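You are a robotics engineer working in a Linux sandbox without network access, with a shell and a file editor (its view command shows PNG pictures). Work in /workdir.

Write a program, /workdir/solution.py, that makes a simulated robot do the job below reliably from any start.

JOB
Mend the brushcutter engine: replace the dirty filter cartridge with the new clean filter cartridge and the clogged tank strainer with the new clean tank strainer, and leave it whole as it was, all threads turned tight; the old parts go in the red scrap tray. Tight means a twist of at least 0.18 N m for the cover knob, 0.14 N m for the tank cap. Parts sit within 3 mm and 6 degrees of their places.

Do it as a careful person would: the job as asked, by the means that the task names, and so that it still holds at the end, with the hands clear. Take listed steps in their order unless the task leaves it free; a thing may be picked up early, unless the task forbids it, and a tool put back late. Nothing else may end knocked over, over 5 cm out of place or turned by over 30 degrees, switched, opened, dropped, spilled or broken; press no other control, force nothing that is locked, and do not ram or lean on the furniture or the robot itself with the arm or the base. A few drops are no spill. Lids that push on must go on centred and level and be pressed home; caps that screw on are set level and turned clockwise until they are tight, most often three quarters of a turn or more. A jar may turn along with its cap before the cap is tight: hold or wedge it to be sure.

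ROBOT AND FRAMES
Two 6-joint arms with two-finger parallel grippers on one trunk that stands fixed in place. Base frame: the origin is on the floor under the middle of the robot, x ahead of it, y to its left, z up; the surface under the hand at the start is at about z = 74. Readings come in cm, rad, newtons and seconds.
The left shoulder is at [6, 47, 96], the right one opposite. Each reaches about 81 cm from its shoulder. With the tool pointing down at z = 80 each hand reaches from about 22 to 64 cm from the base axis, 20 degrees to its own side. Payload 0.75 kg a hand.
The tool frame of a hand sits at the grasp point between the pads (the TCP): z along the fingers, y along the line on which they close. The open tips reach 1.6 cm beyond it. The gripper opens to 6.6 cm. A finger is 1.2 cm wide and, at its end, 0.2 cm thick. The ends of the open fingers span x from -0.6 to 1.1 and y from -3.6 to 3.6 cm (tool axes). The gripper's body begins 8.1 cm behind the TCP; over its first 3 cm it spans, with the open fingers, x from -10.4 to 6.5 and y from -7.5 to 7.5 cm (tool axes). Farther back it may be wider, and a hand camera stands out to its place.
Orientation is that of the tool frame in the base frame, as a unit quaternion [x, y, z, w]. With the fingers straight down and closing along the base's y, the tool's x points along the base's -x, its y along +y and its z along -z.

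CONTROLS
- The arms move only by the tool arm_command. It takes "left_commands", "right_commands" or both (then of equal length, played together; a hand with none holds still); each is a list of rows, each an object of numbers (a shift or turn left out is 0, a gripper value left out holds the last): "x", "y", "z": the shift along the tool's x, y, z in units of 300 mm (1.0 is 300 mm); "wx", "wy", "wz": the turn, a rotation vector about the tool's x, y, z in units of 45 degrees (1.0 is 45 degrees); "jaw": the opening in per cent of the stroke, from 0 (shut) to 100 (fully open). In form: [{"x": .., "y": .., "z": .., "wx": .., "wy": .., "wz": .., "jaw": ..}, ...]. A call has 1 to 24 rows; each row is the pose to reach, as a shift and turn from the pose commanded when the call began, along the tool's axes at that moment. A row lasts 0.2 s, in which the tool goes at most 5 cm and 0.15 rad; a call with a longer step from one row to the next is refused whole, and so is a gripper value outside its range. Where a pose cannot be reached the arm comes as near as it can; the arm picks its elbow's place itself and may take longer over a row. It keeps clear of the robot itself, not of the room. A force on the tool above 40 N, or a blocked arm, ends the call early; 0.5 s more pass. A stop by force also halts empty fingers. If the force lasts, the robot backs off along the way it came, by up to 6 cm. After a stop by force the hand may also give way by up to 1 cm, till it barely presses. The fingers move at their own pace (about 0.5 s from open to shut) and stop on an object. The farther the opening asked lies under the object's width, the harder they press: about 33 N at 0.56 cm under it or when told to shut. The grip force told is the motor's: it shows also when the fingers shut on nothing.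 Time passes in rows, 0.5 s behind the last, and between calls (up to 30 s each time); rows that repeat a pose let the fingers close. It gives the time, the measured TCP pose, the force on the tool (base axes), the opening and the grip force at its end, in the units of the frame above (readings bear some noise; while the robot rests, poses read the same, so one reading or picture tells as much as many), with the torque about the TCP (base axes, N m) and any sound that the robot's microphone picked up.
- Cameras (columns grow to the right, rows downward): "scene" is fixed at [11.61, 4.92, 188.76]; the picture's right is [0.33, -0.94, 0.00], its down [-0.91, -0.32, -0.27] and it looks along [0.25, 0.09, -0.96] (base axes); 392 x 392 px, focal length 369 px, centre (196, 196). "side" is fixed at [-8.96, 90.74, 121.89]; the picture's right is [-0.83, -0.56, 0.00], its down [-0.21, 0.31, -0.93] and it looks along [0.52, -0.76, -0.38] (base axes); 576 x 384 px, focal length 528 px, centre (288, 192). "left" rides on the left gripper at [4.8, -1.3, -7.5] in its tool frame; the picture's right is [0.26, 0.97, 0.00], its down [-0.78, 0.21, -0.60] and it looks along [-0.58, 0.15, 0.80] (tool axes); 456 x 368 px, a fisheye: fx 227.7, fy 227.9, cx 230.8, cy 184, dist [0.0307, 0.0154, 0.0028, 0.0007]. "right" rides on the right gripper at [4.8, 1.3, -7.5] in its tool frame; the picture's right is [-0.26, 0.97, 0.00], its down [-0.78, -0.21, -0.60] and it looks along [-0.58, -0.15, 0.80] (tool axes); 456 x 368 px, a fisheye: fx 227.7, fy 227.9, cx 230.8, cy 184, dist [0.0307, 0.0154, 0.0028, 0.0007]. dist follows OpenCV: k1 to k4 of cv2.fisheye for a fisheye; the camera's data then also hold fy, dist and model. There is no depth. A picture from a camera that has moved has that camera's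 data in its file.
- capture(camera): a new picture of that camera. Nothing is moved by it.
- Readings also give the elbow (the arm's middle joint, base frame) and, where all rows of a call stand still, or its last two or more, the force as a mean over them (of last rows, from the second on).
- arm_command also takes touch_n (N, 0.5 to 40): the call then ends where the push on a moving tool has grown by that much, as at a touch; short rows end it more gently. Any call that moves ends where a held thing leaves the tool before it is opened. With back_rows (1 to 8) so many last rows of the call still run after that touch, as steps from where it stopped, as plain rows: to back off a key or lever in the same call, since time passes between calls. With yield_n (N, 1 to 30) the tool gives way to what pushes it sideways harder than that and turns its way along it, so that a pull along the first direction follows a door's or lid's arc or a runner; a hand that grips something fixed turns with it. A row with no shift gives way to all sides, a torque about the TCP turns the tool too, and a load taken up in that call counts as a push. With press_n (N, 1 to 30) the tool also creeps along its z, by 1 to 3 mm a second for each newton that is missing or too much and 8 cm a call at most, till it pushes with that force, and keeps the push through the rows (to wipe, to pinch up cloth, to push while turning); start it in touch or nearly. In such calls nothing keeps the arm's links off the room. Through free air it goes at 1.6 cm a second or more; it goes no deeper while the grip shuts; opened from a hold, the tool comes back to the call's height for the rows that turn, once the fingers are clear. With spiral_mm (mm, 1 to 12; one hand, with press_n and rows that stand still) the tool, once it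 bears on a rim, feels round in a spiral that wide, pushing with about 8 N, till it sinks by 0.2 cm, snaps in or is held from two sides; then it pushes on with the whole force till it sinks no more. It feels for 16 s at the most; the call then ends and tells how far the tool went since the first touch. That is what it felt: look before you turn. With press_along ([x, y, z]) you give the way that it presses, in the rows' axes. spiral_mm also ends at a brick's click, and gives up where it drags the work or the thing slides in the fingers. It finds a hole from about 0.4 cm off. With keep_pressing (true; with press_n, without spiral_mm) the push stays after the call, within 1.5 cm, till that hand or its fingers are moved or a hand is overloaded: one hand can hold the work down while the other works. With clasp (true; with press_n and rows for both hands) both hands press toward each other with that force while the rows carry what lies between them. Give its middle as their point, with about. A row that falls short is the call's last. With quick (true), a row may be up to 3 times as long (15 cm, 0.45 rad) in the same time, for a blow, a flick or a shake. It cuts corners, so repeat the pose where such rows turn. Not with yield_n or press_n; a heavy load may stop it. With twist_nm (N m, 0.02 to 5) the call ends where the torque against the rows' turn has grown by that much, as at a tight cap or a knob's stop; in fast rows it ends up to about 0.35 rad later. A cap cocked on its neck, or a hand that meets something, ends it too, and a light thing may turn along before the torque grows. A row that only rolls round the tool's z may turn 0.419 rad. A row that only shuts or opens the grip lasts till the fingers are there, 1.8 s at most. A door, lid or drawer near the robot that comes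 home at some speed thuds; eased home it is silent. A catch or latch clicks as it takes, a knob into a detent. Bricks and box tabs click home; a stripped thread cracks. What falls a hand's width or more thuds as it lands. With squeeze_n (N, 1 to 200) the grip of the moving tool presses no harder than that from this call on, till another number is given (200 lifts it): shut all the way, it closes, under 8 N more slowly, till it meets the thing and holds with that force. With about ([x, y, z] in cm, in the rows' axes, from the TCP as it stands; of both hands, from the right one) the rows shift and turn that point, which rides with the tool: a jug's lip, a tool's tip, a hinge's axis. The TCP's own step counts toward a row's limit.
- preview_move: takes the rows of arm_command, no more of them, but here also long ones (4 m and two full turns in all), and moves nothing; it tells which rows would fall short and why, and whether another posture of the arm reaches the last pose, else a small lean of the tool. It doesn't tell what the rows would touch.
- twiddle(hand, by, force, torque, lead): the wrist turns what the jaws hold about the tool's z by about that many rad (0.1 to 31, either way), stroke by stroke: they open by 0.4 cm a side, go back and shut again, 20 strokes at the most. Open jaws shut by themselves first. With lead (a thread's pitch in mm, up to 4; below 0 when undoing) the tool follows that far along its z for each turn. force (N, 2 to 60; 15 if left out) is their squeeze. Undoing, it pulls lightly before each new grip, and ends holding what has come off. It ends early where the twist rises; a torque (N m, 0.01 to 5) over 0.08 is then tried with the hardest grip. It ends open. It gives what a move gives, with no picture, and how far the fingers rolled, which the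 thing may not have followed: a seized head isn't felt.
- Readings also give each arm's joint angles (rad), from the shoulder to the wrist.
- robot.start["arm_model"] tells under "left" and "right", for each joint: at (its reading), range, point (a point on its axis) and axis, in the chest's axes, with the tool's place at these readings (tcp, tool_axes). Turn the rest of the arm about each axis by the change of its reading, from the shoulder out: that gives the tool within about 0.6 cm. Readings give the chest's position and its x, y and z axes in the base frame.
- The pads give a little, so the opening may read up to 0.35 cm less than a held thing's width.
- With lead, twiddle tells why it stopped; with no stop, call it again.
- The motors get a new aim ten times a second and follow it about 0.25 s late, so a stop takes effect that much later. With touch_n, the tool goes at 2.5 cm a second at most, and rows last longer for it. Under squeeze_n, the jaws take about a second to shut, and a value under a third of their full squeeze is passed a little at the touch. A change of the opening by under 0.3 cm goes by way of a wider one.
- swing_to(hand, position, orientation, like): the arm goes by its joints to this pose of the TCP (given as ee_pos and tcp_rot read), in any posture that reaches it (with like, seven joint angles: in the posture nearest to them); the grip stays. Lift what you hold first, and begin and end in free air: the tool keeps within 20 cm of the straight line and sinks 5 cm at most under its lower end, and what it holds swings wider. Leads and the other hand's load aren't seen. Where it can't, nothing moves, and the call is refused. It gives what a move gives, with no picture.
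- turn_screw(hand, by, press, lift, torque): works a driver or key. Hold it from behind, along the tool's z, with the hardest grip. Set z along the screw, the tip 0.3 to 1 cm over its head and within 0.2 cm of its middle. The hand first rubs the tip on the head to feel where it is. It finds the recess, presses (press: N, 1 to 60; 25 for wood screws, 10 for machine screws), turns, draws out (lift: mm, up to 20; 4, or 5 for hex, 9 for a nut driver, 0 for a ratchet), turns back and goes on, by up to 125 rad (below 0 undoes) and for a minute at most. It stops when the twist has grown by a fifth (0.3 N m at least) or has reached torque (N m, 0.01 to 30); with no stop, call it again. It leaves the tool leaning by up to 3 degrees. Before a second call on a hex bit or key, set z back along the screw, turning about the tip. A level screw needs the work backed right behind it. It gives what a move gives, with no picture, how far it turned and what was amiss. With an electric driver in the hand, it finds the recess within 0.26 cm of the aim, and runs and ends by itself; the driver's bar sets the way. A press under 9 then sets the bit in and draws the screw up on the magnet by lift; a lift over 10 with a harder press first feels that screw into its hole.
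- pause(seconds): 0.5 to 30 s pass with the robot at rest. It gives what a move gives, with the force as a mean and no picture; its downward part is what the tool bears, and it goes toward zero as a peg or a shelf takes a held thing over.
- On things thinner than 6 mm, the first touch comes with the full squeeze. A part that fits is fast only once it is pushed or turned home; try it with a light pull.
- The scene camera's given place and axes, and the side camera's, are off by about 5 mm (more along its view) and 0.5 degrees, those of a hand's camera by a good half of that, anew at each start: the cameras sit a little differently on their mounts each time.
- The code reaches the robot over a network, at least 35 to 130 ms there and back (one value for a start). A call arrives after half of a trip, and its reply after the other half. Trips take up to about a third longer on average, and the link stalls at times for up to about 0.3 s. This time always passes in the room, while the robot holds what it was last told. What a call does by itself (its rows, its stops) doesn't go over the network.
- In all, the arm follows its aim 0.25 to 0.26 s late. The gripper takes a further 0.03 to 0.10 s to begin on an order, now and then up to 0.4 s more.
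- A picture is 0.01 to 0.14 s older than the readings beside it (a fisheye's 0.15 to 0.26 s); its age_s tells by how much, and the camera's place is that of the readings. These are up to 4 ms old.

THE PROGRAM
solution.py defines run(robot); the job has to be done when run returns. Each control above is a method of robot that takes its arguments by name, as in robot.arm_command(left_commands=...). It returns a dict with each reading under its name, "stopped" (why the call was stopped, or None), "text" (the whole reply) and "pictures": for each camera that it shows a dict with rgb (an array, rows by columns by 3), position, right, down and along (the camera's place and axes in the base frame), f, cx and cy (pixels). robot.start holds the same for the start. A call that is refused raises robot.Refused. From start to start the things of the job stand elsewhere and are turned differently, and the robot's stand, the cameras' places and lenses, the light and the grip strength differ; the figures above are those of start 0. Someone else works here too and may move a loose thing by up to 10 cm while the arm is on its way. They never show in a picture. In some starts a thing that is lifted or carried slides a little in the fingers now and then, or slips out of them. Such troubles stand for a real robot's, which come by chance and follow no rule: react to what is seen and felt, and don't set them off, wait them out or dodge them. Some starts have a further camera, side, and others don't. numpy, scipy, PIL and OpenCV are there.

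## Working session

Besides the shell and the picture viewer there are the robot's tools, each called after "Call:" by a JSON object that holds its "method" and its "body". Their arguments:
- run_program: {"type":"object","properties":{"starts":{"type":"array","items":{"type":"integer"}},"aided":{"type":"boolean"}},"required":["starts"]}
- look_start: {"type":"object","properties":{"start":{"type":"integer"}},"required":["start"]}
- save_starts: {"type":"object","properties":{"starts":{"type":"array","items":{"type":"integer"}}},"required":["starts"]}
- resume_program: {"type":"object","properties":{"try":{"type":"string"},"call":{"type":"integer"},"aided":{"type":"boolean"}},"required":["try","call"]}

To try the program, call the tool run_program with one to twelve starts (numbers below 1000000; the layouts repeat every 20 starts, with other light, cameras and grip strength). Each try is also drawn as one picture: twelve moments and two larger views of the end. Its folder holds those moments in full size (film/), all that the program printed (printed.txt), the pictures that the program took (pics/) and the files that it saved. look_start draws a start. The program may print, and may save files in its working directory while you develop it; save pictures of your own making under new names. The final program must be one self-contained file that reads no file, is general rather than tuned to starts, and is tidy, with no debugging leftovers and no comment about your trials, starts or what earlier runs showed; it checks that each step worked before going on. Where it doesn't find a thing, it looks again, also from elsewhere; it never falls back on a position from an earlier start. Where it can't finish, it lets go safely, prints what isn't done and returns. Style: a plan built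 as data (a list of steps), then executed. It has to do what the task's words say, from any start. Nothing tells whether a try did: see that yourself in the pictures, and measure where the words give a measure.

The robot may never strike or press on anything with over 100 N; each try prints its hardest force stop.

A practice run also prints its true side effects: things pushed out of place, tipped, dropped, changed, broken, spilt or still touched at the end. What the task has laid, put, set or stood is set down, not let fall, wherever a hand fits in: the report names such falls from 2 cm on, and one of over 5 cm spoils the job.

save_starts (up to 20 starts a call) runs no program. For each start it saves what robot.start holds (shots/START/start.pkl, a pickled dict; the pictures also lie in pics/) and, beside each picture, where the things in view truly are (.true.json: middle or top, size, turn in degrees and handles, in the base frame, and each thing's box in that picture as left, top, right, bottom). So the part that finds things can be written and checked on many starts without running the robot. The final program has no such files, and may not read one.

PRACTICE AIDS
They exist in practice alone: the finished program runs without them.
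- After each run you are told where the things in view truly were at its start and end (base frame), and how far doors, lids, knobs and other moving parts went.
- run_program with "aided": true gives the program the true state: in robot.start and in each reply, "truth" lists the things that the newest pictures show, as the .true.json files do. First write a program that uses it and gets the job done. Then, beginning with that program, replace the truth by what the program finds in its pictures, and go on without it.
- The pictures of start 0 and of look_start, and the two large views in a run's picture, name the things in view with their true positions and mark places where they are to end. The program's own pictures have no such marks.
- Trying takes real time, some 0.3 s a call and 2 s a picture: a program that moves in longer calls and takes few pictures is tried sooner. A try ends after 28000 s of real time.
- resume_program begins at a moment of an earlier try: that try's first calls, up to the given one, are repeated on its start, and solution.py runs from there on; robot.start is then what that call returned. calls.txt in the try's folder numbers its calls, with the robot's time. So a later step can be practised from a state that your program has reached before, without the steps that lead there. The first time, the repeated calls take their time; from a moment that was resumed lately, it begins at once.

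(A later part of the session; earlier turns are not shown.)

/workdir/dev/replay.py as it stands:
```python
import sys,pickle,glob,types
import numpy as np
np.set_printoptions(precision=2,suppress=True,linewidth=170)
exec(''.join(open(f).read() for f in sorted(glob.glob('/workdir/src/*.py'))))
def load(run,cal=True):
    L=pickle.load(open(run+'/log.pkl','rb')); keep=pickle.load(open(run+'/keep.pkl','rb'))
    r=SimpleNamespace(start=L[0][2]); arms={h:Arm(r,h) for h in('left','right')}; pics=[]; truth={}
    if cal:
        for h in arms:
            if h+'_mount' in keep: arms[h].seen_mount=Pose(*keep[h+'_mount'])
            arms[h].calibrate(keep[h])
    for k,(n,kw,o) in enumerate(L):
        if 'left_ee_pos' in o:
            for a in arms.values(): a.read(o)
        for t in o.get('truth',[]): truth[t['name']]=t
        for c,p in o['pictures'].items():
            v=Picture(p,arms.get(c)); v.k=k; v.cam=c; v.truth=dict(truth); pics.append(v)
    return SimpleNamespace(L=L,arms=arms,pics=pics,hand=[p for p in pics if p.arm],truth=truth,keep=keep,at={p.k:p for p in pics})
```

Call:
{"method": "run_program", "body": {"starts": [160,161,162,163,166,167,170,171,173,175,176,177]}}

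```text
start 160: the program ran to its end; ended at 1192 s after 769 calls; force stops 0; side effects: none; picture: runs/013_start160/film.png
truly, at the start (base frame, cm): brushcutter engine middle [37.3, 7.6, 83.1], turned -86.0 degrees; clean filter cartridge middle [50.4, 30.7, 75.7], turned -38.0 degrees; clean tank strainer middle [25.0, 42.4, 76.1], turned 33.0 degrees; filter cover middle [38.1, -2.4, 86.5], turned -86.0 degrees; cover knob middle [38.1, -2.4, 90.5], turned -86.0 degrees; tank cap middle [35.0, 18.0, 84.1], turned -86.0 degrees; engine scrap top [44.4, -21.7, 74.4], turned -117.0 degrees; red scrap tray middle [44.4, -21.7, 75.5], turned -117.0 degrees; service parts tray middle [37.5, 34.0, 74.6], turned -90.0 degrees; fuel primer middle [63.5, -27.8, 75.5], turned -8.0 degrees
truly, at the end (base frame, cm): brushcutter engine middle [37.1, 7.3, 83.1], turned -87.0 degrees; clean filter cartridge middle [37.6, -2.8, 85.8], turned -85.0 degrees; clean tank strainer middle [35.1, 17.6, 82.9], turned 32.0 degrees; filter cover middle [37.7, -2.6, 86.5], turned -79.0 degrees; cover knob middle [37.6, -2.7, 90.5], turned -36.0 degrees; tank cap middle [35.0, 17.7, 84.1], turned -112.0 degrees; dirty filter cartridge middle [45.5, -25.6, 76.1], turned -153.0 degrees; clogged tank strainer middle [43.0, -17.9, 76.5], turned 138.0 degrees; engine scrap top [44.4, -21.7, 74.4], turned -117.0 degrees; service parts tray middle [37.5, 34.0, 74.6], turned -90.0 degrees; red scrap tray middle [44.4, -21.7, 75.5], turned -117.0 degrees
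Done: both parts are renewed and the engine is closed.

start 161: the program ran to its end; ended at 1300 s after 854 calls; force stops 0; side effects: none; picture: runs/013_start161/film.png
truly, at the start (base frame, cm): brushcutter engine middle [43.4, 7.5, 83.1], turned -104.0 degrees; clean filter cartridge middle [30.7, 30.4, 75.7], turned 107.0 degrees; clean tank strainer middle [47.4, 35.8, 76.5], turned 97.0 degrees; filter cover middle [40.9, -2.2, 86.5], turned -104.0 degrees; cover knob middle [40.9, -2.2, 90.5], turned -104.0 degrees; tank cap middle [44.5, 18.0, 84.1], turned -104.0 degrees; engine scrap top [49.2, -24.8, 74.4], turned -84.0 degrees; red scrap tray middle [49.2, -24.8, 75.5], turned -84.0 degrees; service parts tray middle [42.5, 34.0, 74.6], turned -90.0 degrees
truly, at the end (base frame, cm): brushcutter engine middle [43.4, 7.3, 83.1], turned -104.0 degrees; clean filter cartridge middle [41.0, -2.4, 85.8], turned 25.0 degrees; clean tank strainer middle [44.5, 17.8, 82.9], turned 55.0 degrees; filter cover middle [41.0, -2.4, 86.5], turned -104.0 degrees; cover knob middle [41.0, -2.4, 90.5], turned -85.0 degrees; tank cap middle [44.5, 17.9, 84.1], turned -130.0 degrees; dirty filter cartridge middle [46.3, -22.2, 76.1], turned -155.0 degrees; clogged tank strainer middle [54.1, -27.0, 76.5], turned -53.0 degrees; engine scrap top [49.2, -24.8, 74.4], turned -84.0 degrees; service parts tray middle [42.5, 34.0, 74.6], turned -90.0 degrees; red scrap tray middle [49.2, -24.8, 75.5], turned -84.0 degrees
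Done: both parts are renewed and the engine is closed.

start 162: the program ran to its end; ended at 1447 s after 950 calls; force stops 0; side effects: none; picture: runs/013_start162/film.png
truly, at the start (base frame, cm): brushcutter engine middle [47.1, 6.1, 83.1], turned -84.0 degrees; clean filter cartridge middle [31.3, 18.4, 75.7], turned 120.0 degrees; clean tank strainer middle [42.7, 43.2, 76.1], turned -178.0 degrees; filter cover middle [48.1, -3.8, 86.5], turned -84.0 degrees; cover knob middle [48.2, -3.8, 90.5], turned -84.0 degrees; tank cap middle [44.5, 16.4, 84.1], turned -84.0 degrees; engine scrap top [49.9, -23.3, 74.4], turned -64.0 degrees; service parts tray middle [44.9, 33.1, 74.6], turned -92.0 degrees; red scrap tray middle [49.9, -23.3, 75.5], turned -64.0 degrees
truly, at the end (base frame, cm): brushcutter engine middle [47.1, 5.8, 83.1], turned -85.0 degrees; clean filter cartridge middle [48.0, -4.1, 85.8], turned 85.0 degrees; clean tank strainer middle [44.6, 16.0, 82.9], turned 139.0 degrees; filter cover middle [48.0, -4.2, 86.5], turned -84.0 degrees; cover knob middle [48.0, -4.2, 90.5], turned -109.0 degrees; tank cap middle [44.6, 16.1, 84.1], turned -107.0 degrees; dirty filter cartridge middle [46.7, -21.8, 76.1], turned -99.0 degrees; clogged tank strainer middle [53.8, -24.7, 76.5], turned -135.0 degrees; engine scrap top [50.0, -23.3, 74.4], turned -64.0 degrees; service parts tray middle [44.9, 33.1, 74.6], turned -92.0 degrees
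Done: both parts are renewed and the engine is closed.

start 163: the program ran to its end; ended at 1213 s after 814 calls; force stops 0; side effects: none; picture: runs/013_start163/film.png
truly, at the start (base frame, cm): brushcutter engine middle [38.9, 8.6, 83.1], turned -92.0 degrees; clean filter cartridge middle [29.4, 29.9, 75.7], turned 89.0 degrees; clean tank strainer middle [58.1, 42.2, 76.1], turned 165.0 degrees; filter cover middle [38.6, -1.3, 86.5], turned -92.0 degrees; cover knob middle [38.6, -1.3, 90.5], turned -92.0 degrees; tank cap middle [37.8, 19.2, 84.1], turned -92.0 degrees; engine scrap top [50.7, -22.4, 74.4], turned -122.0 degrees; red scrap tray middle [50.7, -22.4, 75.5], turned -122.0 degrees; service parts tray middle [42.5, 34.0, 74.6], turned -90.0 degrees
truly, at the end (base frame, cm): brushcutter engine middle [38.9, 8.5, 83.1], turned -92.0 degrees; clean filter cartridge middle [38.6, -1.6, 85.8], turned 79.0 degrees; clean tank strainer middle [37.8, 18.9, 82.9], turned 128.0 degrees; filter cover middle [38.5, -1.5, 86.5], turned -94.0 degrees; cover knob middle [38.6, -1.5, 90.5], turned -110.0 degrees; tank cap middle [37.7, 19.0, 84.1], turned -114.0 degrees; dirty filter cartridge middle [51.5, -26.3, 76.1], turned -152.0 degrees; clogged tank strainer middle [49.6, -18.4, 76.5], turned -47.0 degrees; engine scrap top [50.7, -22.4, 74.4], turned -122.0 degrees; service parts tray middle [42.5, 34.0, 74.6], turned -90.0 degrees
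Done: both parts are renewed and the engine is closed.

start 166: the program ran to its end; ended at 1329 s after 869 calls; force stops 0; side effects: none; picture: runs/013_start166/film.png
truly, at the start (base frame, cm): brushcutter engine middle [45.4, 7.6, 83.1], turned -101.0 degrees; clean filter cartridge middle [47.3, 35.4, 76.1], turned -92.0 degrees; clean tank strainer middle [30.0, 28.8, 76.1], turned -66.0 degrees; filter cover middle [43.6, -2.3, 86.5], turned -101.0 degrees; cover knob middle [43.6, -2.3, 90.5], turned -101.0 degrees; tank cap middle [45.9, 18.2, 84.1], turned -101.0 degrees; engine scrap top [38.7, -22.9, 74.4], turned -83.0 degrees; red scrap tray middle [38.7, -22.9, 75.5], turned -83.0 degrees; service parts tray middle [44.0, 35.5, 74.6], turned -92.0 degrees
truly, at the end (base frame, cm): brushcutter engine middle [45.5, 7.4, 83.1], turned -100.0 degrees; clean filter cartridge middle [43.8, -2.5, 85.8], turned -62.0 degrees; clean tank strainer middle [45.9, 17.9, 82.9], turned -85.0 degrees; filter cover middle [43.8, -2.4, 86.5], turned -100.0 degrees; cover knob middle [43.7, -2.5, 90.5], turned -133.0 degrees; tank cap middle [45.9, 18.0, 84.1], turned -123.0 degrees; dirty filter cartridge middle [35.8, -20.5, 76.1], turned -139.0 degrees; clogged tank strainer middle [41.9, -25.4, 76.5], turned 20.0 degrees; engine scrap top [38.8, -22.8, 74.4], turned -83.0 degrees; service parts tray middle [44.0, 35.5, 74.6], turned -92.0 degrees; red scrap tray middle [38.8, -22.8, 75.5], turned -83.0 degrees
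Done: both parts are renewed and the engine is closed.

start 167: the program ran to its end; ended at 1189 s after 756 calls; force stops 0; side effects: none; picture: runs/013_start167/film.png
truly, at the start (base frame, cm): brushcutter engine middle [34.3, 12.4, 83.1], turned -94.0 degrees; clean filter cartridge middle [48.5, 22.5, 75.7], turned -90.0 degrees; clean tank strainer middle [50.3, 33.5, 76.1], turned -117.0 degrees; filter cover middle [33.6, 2.4, 86.5], turned -94.0 degrees; cover knob middle [33.6, 2.4, 90.5], turned -94.0 degrees; tank cap middle [33.6, 23.0, 84.1], turned -94.0 degrees; engine scrap top [41.6, -17.5, 74.4], turned -90.0 degrees; red scrap tray middle [41.6, -17.5, 75.5], turned -90.0 degrees; service parts tray middle [33.5, 40.4, 74.6], turned -105.0 degrees
truly, at the end (base frame, cm): brushcutter engine middle [34.0, 12.3, 83.1], turned -95.0 degrees; clean filter cartridge middle [33.1, 2.3, 85.8], turned -130.0 degrees; clean tank strainer middle [33.6, 22.9, 82.9], turned -144.0 degrees; filter cover middle [33.1, 2.4, 86.5], turned -99.0 degrees; cover knob middle [33.1, 2.4, 90.5], turned 133.0 degrees; tank cap middle [33.5, 22.9, 84.1], turned -116.0 degrees; dirty filter cartridge middle [39.1, -14.5, 76.1], turned -141.0 degrees; clogged tank strainer middle [44.5, -20.3, 76.5], turned -90.0 degrees; engine scrap top [41.6, -17.5, 74.4], turned -90.0 degrees; service parts tray middle [33.5, 40.4, 74.6], turned -105.0 degrees
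Done: both parts are renewed and the engine is closed.

start 170: the program ran to its end; ended at 1425 s after 953 calls; force stops 0; side effects: none; picture: runs/013_start170/film.png
truly, at the start (base frame, cm): brushcutter engine middle [41.9, 7.5, 83.1], turned -83.0 degrees; clean filter cartridge middle [30.2, 31.8, 75.7], turned -130.0 degrees; clean tank strainer middle [34.4, 43.7, 76.1], turned 56.0 degrees; filter cover middle [43.0, -2.4, 86.5], turned -83.0 degrees; cover knob middle [43.0, -2.4, 90.5], turned -83.0 degrees; tank cap middle [39.1, 17.8, 84.1], turned -83.0 degrees; engine scrap top [47.8, -21.4, 74.4], turned -84.0 degrees; red scrap tray middle [47.8, -21.4, 75.5], turned -84.0 degrees; service parts tray middle [41.3, 33.8, 74.6], turned -88.0 degrees
truly, at the end (base frame, cm): brushcutter engine middle [42.1, 7.2, 83.1], turned -83.0 degrees; clean filter cartridge middle [43.4, -2.6, 85.8], turned 11.0 degrees; clean tank strainer middle [39.3, 17.3, 82.9], turned 21.0 degrees; filter cover middle [43.4, -2.7, 86.5], turned -90.0 degrees; cover knob middle [43.4, -2.7, 90.5], turned -84.0 degrees; tank cap middle [39.3, 17.4, 84.1], turned -107.0 degrees; dirty filter cartridge middle [44.8, -18.8, 76.1], turned -148.0 degrees; clogged tank strainer middle [51.1, -23.9, 76.5], turned 138.0 degrees; engine scrap top [47.8, -21.4, 74.4], turned -84.0 degrees; service parts tray middle [41.3, 33.8, 74.6], turned -88.0 degrees
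Done: both parts are renewed and the engine is closed.

start 171: the program ran to its end; ended at 1554 s after 1035 calls; force stops 0; side effects: none; picture: runs/013_start171/film.png
truly, at the start (base frame, cm): brushcutter engine middle [44.1, 6.1, 83.1], turned -103.0 degrees; clean filter cartridge middle [41.6, 38.7, 76.1], turned 174.0 degrees; clean tank strainer middle [33.5, 42.9, 76.1], turned -162.0 degrees; filter cover middle [41.8, -3.6, 86.5], turned -103.0 degrees; cover knob middle [41.8, -3.6, 90.5], turned -103.0 degrees; tank cap middle [45.0, 16.7, 84.1], turned -103.0 degrees; engine scrap top [48.2, -23.9, 74.4], turned -70.0 degrees; service parts tray middle [41.2, 34.8, 74.6], turned -84.0 degrees; red scrap tray middle [48.2, -23.9, 75.5], turned -70.0 degrees
truly, at the end (base frame, cm): brushcutter engine middle [44.3, 5.9, 83.1], turned -102.0 degrees; clean filter cartridge middle [42.2, -3.9, 85.8], turned -157.0 degrees; clean tank strainer middle [45.1, 16.4, 82.9], turned 148.0 degrees; filter cover middle [42.1, -3.9, 86.5], turned -106.0 degrees; cover knob middle [42.1, -3.9, 90.5], turned -48.0 degrees; tank cap middle [45.0, 16.4, 84.1], turned -126.0 degrees; dirty filter cartridge middle [44.7, -22.2, 76.1], turned -152.0 degrees; clogged tank strainer middle [51.9, -25.6, 76.5], turned 133.0 degrees; engine scrap top [48.2, -23.9, 74.4], turned -70.0 degrees; service parts tray middle [41.2, 34.8, 74.6], turned -84.0 degrees; red scrap tray middle [48.2, -23.9, 75.5], turned -70.0 degrees
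take off cover knob: the fingers missed the cover knob
fit clean cartridge: the clean cartridge isn't where it was expected
Done: both parts are renewed and the engine is closed.

start 173: the program ran to its end; ended at 1700 s after 1130 calls; force stops 0; side effects: none; picture: runs/013_start173/film.png
truly, at the start (base frame, cm): brushcutter engine middle [47.0, 6.1, 83.1], turned -101.0 degrees; clean filter cartridge middle [54.1, 28.4, 75.7], turned 169.0 degrees; clean tank strainer middle [29.4, 31.5, 76.1], turned 92.0 degrees; filter cover middle [45.1, -3.7, 86.5], turned -101.0 degrees; cover knob middle [45.1, -3.7, 90.5], turned -101.0 degrees; tank cap middle [47.5, 16.7, 84.1], turned -101.0 degrees; engine scrap top [43.2, -23.5, 74.4], turned -84.0 degrees; red scrap tray middle [43.2, -23.5, 75.5], turned -84.0 degrees; service parts tray middle [42.5, 34.0, 74.6], turned -90.0 degrees
truly, at the end (base frame, cm): brushcutter engine middle [45.6, 4.1, 83.1], turned -105.0 degrees; clean filter cartridge middle [43.1, -5.6, 85.8], turned -174.0 degrees; clean tank strainer middle [29.4, 31.5, 76.1], turned 92.0 degrees; filter cover middle [43.1, -5.5, 86.5], turned -106.0 degrees; cover knob middle [53.7, -12.1, 74.9], turned -177.0 degrees; tank cap middle [46.9, 14.7, 84.1], turned -105.0 degrees; dirty filter cartridge middle [40.1, -20.8, 76.1], turned -148.0 degrees; engine scrap top [43.2, -23.5, 74.4], turned -84.0 degrees; service parts tray middle [42.5, 34.0, 74.6], turned -90.0 degrees
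take off cover knob: stopped in row 2 (right hand): the held thing left the tool; the commanded pose is now the measured one
take off cover knob: the cover knob has left the fingers
fit cover knob: no hand can bring the cover knob to its place
fit cover knob: no hand can bring the cover knob to its place
fit cover knob: no hand can bring the cover knob to its place
fit cover knob: no hand can bring the cover knob to its place
fit cover knob: no hand can bring the cover knob to its place
fit cover knob: no hand can bring the cover knob to its place
fit cover knob: the cover knob isn't where it was expected
fit cover knob: no hand can bring the cover knob to its place
Not done: fit cover knob; tighten cover knob; take off tank cap; scrap clogged strainer; fit clean strainer; fit tank cap; tighten tank cap

start 175: the program ran to its end; ended at 1383 s after 943 calls; force stops 0; side effects: none; picture: runs/013_start175/film.png
truly, at the start (base frame, cm): brushcutter engine middle [47.9, 8.1, 83.1], turned -95.0 degrees; clean filter cartridge middle [30.4, 19.7, 75.7], turned 98.0 degrees; clean tank strainer middle [54.0, 28.1, 76.1], turned -12.0 degrees; filter cover middle [47.0, -1.9, 86.5], turned -95.0 degrees; cover knob middle [47.0, -1.9, 90.5], turned -95.0 degrees; tank cap middle [47.4, 18.6, 84.1], turned -95.0 degrees; engine scrap top [44.6, -21.9, 74.4], turned -60.0 degrees; red hand towel middle [33.4, 90.7, 76.2], its own corners [[39.5, 103.9, 74.7], [29.3, 104.0, 74.7], [28.4, 77.8, 74.7], [39.3, 77.8, 74.7]], 36% lying open; cloth basket middle [38.5, 90.8, 76.0], turned -180.0 degrees; yellow duster middle [43.3, 90.8, 75.4], its own corners [[48.9, 102.6, 74.5], [38.2, 102.6, 76.0], [37.0, 79.5, 76.0], [48.4, 79.3, 74.5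]], 38% lying open; red scrap tray middle [44.6, -21.9, 75.5], turned -60.0 degrees; green t-shirt middle [62.0, 82.9, 78.1], its own corners (two of the hem, then the upper outer ends) [[72.2, 82.9, 74.6], [59.0, 84.6, 74.6], [59.5, 77.3, 74.5], [65.6, 84.8, 76.4]], the middle of its top edge [69.5, 82.2, 76.3], 16% lying open
truly, at the end (base frame, cm): brushcutter engine middle [48.2, 7.7, 83.1], turned -94.0 degrees; clean filter cartridge middle [47.6, -2.2, 85.8], turned 157.0 degrees; filter cover middle [47.5, -2.2, 86.5], turned -105.0 degrees; cover knob middle [47.5, -2.3, 90.5], turned -128.0 degrees; tank cap middle [47.4, 18.3, 84.1], turned -117.0 degrees; dirty filter cartridge middle [40.6, -20.9, 76.1], turned -89.0 degrees; clogged tank strainer middle [48.3, -22.9, 76.5], turned -123.0 degrees; engine scrap top [44.6, -21.9, 74.4], turned -60.0 degrees; service parts tray middle [42.5, 34.0, 74.6], turned -90.0 degrees; red scrap tray middle [44.6, -21.9, 75.5], turned -60.0 degrees
Done: both parts are renewed and the engine is closed.

start 176: the program ran to its end; ended at 1317 s after 834 calls; force stops 0; side effects: none; picture: runs/013_start176/film.png
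truly, at the start (base frame, cm): brushcutter engine middle [39.6, 7.5, 83.1], turned -97.0 degrees; clean filter cartridge middle [30.1, 42.1, 75.7], turned -89.0 degrees; clean tank strainer middle [45.0, 43.7, 76.1], turned 47.0 degrees; filter cover middle [38.5, -2.5, 86.5], turned -97.0 degrees; cover knob middle [38.5, -2.5, 90.5], turned -97.0 degrees; tank cap middle [39.4, 18.1, 84.1], turned -97.0 degrees; engine scrap top [48.6, -25.2, 74.4], turned -56.0 degrees; red scrap tray middle [48.6, -25.2, 75.5], turned -56.0 degrees; service parts tray middle [42.5, 34.0, 74.6], turned -90.0 degrees
truly, at the end (base frame, cm): brushcutter engine middle [39.6, 7.4, 83.1], turned -97.0 degrees; clean filter cartridge middle [38.5, -2.6, 85.8], turned -115.0 degrees; clean tank strainer middle [39.5, 18.0, 82.9], turned -8.0 degrees; filter cover middle [38.4, -2.6, 86.5], turned -103.0 degrees; cover knob middle [38.4, -2.5, 90.5], turned 100.0 degrees; tank cap middle [39.4, 18.0, 84.1], turned -120.0 degrees; dirty filter cartridge middle [45.1, -24.2, 76.1], turned -150.0 degrees; clogged tank strainer middle [52.6, -26.0, 76.5], turned 161.0 degrees; engine scrap top [48.6, -25.2, 74.4], turned -56.0 degrees; service parts tray middle [42.5, 34.0, 74.6], turned -90.0 degrees; red scrap tray middle [48.6, -25.2, 75.5], turned -56.0 degrees
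scrap dirty cartridge: no hand can bring the dirty cartridge to its place
fit filter cover: the filter cover doesn't go down
Done: both parts are renewed and the engine is closed.

start 177: the program ran to its end; ended at 1494 s after 955 calls; force stops 0; side effects: none; picture: runs/013_start177/film.png
truly, at the start (base frame, cm): brushcutter engine middle [50.7, 11.0, 83.1], turned -99.0 degrees; clean filter cartridge middle [46.6, 37.7, 76.1], turned 111.0 degrees; clean tank strainer middle [40.8, 46.3, 76.5], turned 137.0 degrees; filter cover middle [49.2, 1.2, 86.5], turned -99.0 degrees; cover knob middle [49.2, 1.2, 90.5], turned -99.0 degrees; tank cap middle [50.8, 21.6, 84.1], turned -99.0 degrees; engine scrap top [52.7, -17.6, 74.4], turned -76.0 degrees; service parts tray middle [45.2, 42.1, 74.6], turned -79.0 degrees
truly, at the end (base frame, cm): brushcutter engine middle [49.2, 11.3, 83.1], turned -105.0 degrees; clean filter cartridge middle [46.7, 1.6, 85.8], turned 123.0 degrees; clean tank strainer middle [50.4, 21.7, 82.9], turned 69.0 degrees; filter cover middle [46.6, 1.6, 86.5], turned 112.0 degrees; cover knob middle [46.6, 1.6, 90.5], turned -108.0 degrees; tank cap middle [50.4, 21.8, 84.1], turned -128.0 degrees; dirty filter cartridge middle [55.1, -13.8, 76.1], turned -148.0 degrees; clogged tank strainer middle [50.6, -21.1, 76.5], turned 55.0 degrees; engine scrap top [52.7, -17.6, 74.4], turned -76.0 degrees; service parts tray middle [45.2, 42.1, 74.6], turned -79.0 degrees
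Done: both parts are renewed and the engine is closed.
```

View /workdir/runs/013_start173/film.png

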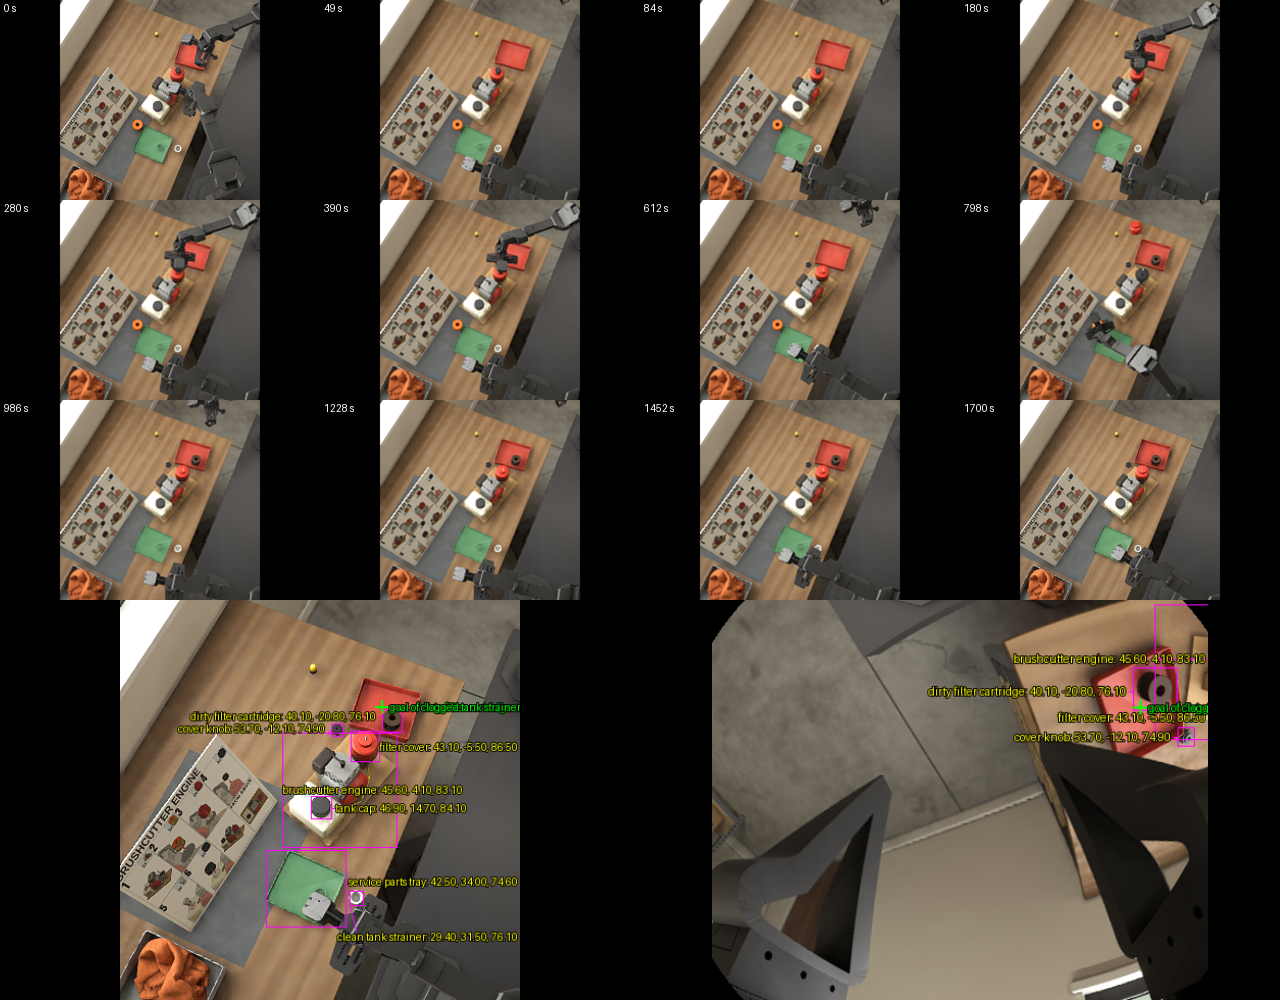

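```bash
cd /workdir; ls runs/013_start173; cat runs/013_start173/printed.txt | tail -20; grep -n -i "left the tool" runs/013_start173/calls.txt | head; head -5 runs/013_start173/calls.txt | cut -c1-300; cat dev/calls.py; cat dev/devlog.py; cat dev/trace.py
```

```text
calls.txt
film
film.png
pics
printed.txt
solution.py
take off cover knob: stopped in row 2 (right hand): the held thing left the tool; the commanded pose is now the measured one
take off cover knob: the cover knob has left the fingers
fit cover knob: no hand can bring the cover knob to its place
fit cover knob: no hand can bring the cover knob to its place
fit cover knob: no hand can bring the cover knob to its place
fit cover knob: no hand can bring the cover knob to its place
fit cover knob: no hand can bring the cover knob to its place
fit cover knob: no hand can bring the cover knob to its place
fit cover knob: the cover knob isn't where it was expected
fit cover knob: no hand can bring the cover knob to its place
Not done: fit cover knob; tighten cover knob; take off tank cap; scrap clogged strainer; fit clean strainer; fit tank cap; tighten tank cap
1 3.3 s arm_command
2 5.1 s arm_command
3 6.4 s pause
4 7.6 s pause
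5 7.7 s capture
import sys; sys.path.insert(0,'/workdir/dev')
from replay import *
run,side,name,k0,k1=sys.argv[1:6]
L=pickle.load(open(run+'/log.pkl','rb')); keep=pickle.load(open(run+'/keep.pkl','rb')); a=Arm(SimpleNamespace(start=L[0][2]),side); a.seen_mount=Pose(*keep[side+'_mount']); a.calibrate(keep[side])
for k in range(int(k0),min(len(L),int(k1)+1)):
    n,kw,o=L[k]
    if 'left_ee_pos' not in o: continue
    a.read(o); t=[t for t in o.get('truth',[]) if name in t['name']]; rows=kw.get(side+'_commands',[])
    print(k,n[:5],len(rows),'G',a.pose.outer([.5,0,.9]),'st %.1f'%a.stretch(a.pose),'F',a.force,'T',a.torque,a.opening,a.grip_force,*((t[0]['centre'],t[0]['yaw'],t[0]['tilt']) if t else ()),(o.get('stopped') or '')[:60])

# ---- development harness
import pickle as _pk, time as _tm
np.set_printoptions(precision=2,suppress=True,linewidth=170)
_LOG=[]; TRUTH={}; _F=open('dev.txt','w'); NOW=[0,0]
def log(*a): print('[%d %.0fs]'%(len(_LOG)-1,NOW[0]),*[np.round(x,2) if isinstance(x,float) else x for x in a],file=_F,flush=True)
def tru(n):
    for k,t in TRUTH.items():
        if k.endswith(n) or k.startswith(n): return t
def T(n): return np.array(tru(n)['centre'],float)
def tr(n):
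    t=tru(n); return (t['centre'],t['yaw'],t['tilt']) if t else None
class Spy:
    def __init__(s,r): s.r=r; s.start=r.start; s.Refused=r.Refused; s.note('start',{},r.start)
    def note(s,n,kw,o):
        _LOG.append((n,kw,o)); NOW[0]=o.get('t',NOW[0]); s.last=o
        for t in o.get('truth',[]): TRUTH[t['name']]=t
        extra={k:v for k,v in o.items() if v is not None and not k.startswith(('left','right','chest')) and k not in('text','truth','pictures','t','taken','arm_model')}
        if extra: log('   !!',extra)
    def __getattr__(s,n):
        def f(**kw): o=getattr(s.r,n)(**kw); s.note(n,kw,o); return o
        return f
KEEP={}
_run=globals().get('run')
def run(robot):
    try: (globals().get('main') or _run)(Spy(robot))
    finally: _pk.dump(_LOG,open('log.pkl','wb')); _pk.dump(KEEP,open('keep.pkl','wb'))

# ---- development tracing
_TN={'cover knob':'cover knob','tank cap':'tank cap','clean cartridge':'clean filter cartridge','dirty cartridge':'dirty filter cartridge','clean strainer':'clean tank strainer','clogged strainer':'clogged tank strainer','scrap tray':'red scrap tray','filter cover':'filter cover'}
def _top(n):
    t=TRUTH.get(_TN.get(n))
    if t: return np.r_[t['centre'][:2],t['foot_top_z'][1]],t['tilt']
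    e=TRUTH.get('brushcutter engine')
    if e and n in Scene.SEATS: return Pose([*e['centre'][:2],83.9],turn(e['yaw']*DEG*UP)).outer(Scene.SEATS[n]),e['tilt']
    return np.zeros(3),None
def _wrap(cls,name,after=None,before=None):
    f=getattr(cls,name)
    def g(*a,**k):
        if before: before(*a,**k)
        try: o=f(*a,**k)
        except Exception as e: log('   xx',name,type(e).__name__,str(e)[:90]); raise
        if after: after(o,*a,**k)
        return o
    setattr(cls,name,g)
def _surveyed(o,j,attempt):
    if 'nsurvey' not in KEEP: KEEP['nsurvey']=len(_LOG)-1; KEEP['bare']=j.scene.bare; KEEP['clutter']=j.scene.clutter; KEEP['things']={n:(t.pose.p,t.pose.R) for n,t in j.scene.things.items()}
    for n,t in j.scene.things.items(): log('  at',n,t.place,t.pose.p,'err',t.pose.p-_top(n)[0])
_cal=calibrate
def calibrate(arms,pics):
    o=_cal(arms,pics); KEEP['spots']=o[0]; log('calibrated',len(o[0]),o[1]/DEG)
    for a in arms: KEEP[a.side]=a.errors; KEEP[a.side+'_mount']=(a.seen_mount.p,a.seen_mount.R)
    return o
_wrap(Job,'survey',_surveyed)
_wrap(Job,'perform',before=lambda j,v,n: log('STEP',v,n,tr('brushcutter')))
_wrap(Router,'first_leg',lambda l,r,part,*a: log(' leg',part.name,l.take.arm.side,'lean %.0f sw %.0f+-%.0f -> %.0f+-%.0f'%tuple(np.degrees([l.take.lean,l.take.swivel,l.take.swing,l.put.swivel,l.put.swing])),l.site.place,l.site.top))
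_wrap(Job,'locate',lambda o,j,t,*a,**k: log('  saw',t.name,t.pose.p,'err',t.pose.p-_top(t.name)[0],'score',getattr(t.pose,'score',0.),'tilt',_top(t.name)[1]))
_wrap(Arm,'approach',lambda o,a,g,*r,**k: log('  approach',g.p,'off',a.pose.p-g.p,'deg',np.degrees(g.error_to(a.pose)[3:]).round(1),'F',a.force))
_wrap(Arm,'lift',lambda o,a,*r,**k: log('  lift',o,a.pose.p,'F',a.force))
_wrap(Job,'pinch',lambda o,j,a,part,*r,**k: log('  pinch',a.opening,a.grip_force,'top in tool',a.pose.inner(part.pose.p),'F',a.force))
_wrap(Job,'stroke',lambda o,j,a,part,ang,**k: log('  stroke %.0f undone %.0f'%(ang/DEG,part.thread.undone/DEG),'F',a.force,'tw',a.twist_about(part.pose.p),a.opening))
_wrap(Job,'wrench',lambda o,j,part,g: log('  wrench',o,g.arm.twist_about(part.pose.p),g.arm.torque,g.arm.force,'swivel %.0f'%((g.arm.swivel(g.arm.pose)-g.swivel)/DEG)))
_wrap(Job,'recover',before=lambda j: log('RECOVER'))
_wrap(Hold,'measure',lambda o,h,p: log('  hold',h.top,'lean %.1f'%(h.lean/DEG),'err',p.tool.outer(h.top)-_top(h.part.name)[0],'tilt %.1f'%((p.tool*h.pose).tilt/DEG),_top(h.part.name)[1],'UNSEEN' if h.top is h._t else ''),lambda h,p: setattr(h,'_t',h.top))
_LOW=[]
def _followed(o,a,path,**k):
    if _LOW: _LOW.append((len(path)>1,a.pose.p-_LOW[0].p,a.force[2]))
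def _lowered(o,a,g,*r):
    d=unit((g.p-a.shoulder)*(1,1,0)); B=np.array([d,np.cross(UP,d),UP]); S=_LOW[1:]; _LOW.clear()
    log('  lower',o,*['%s%s F%.0f'%('RUB' if s[0] else '',B@s[1],s[2]) for k,s in enumerate(S) if k in(0,len(S)-1) or s[0] or S[k+1][0]])
_wrap(Arm,'follow',_followed)
_wrap(Arm,'lower',_lowered,lambda a,g,*r: _LOW.__setitem__(slice(None),[g]))
```

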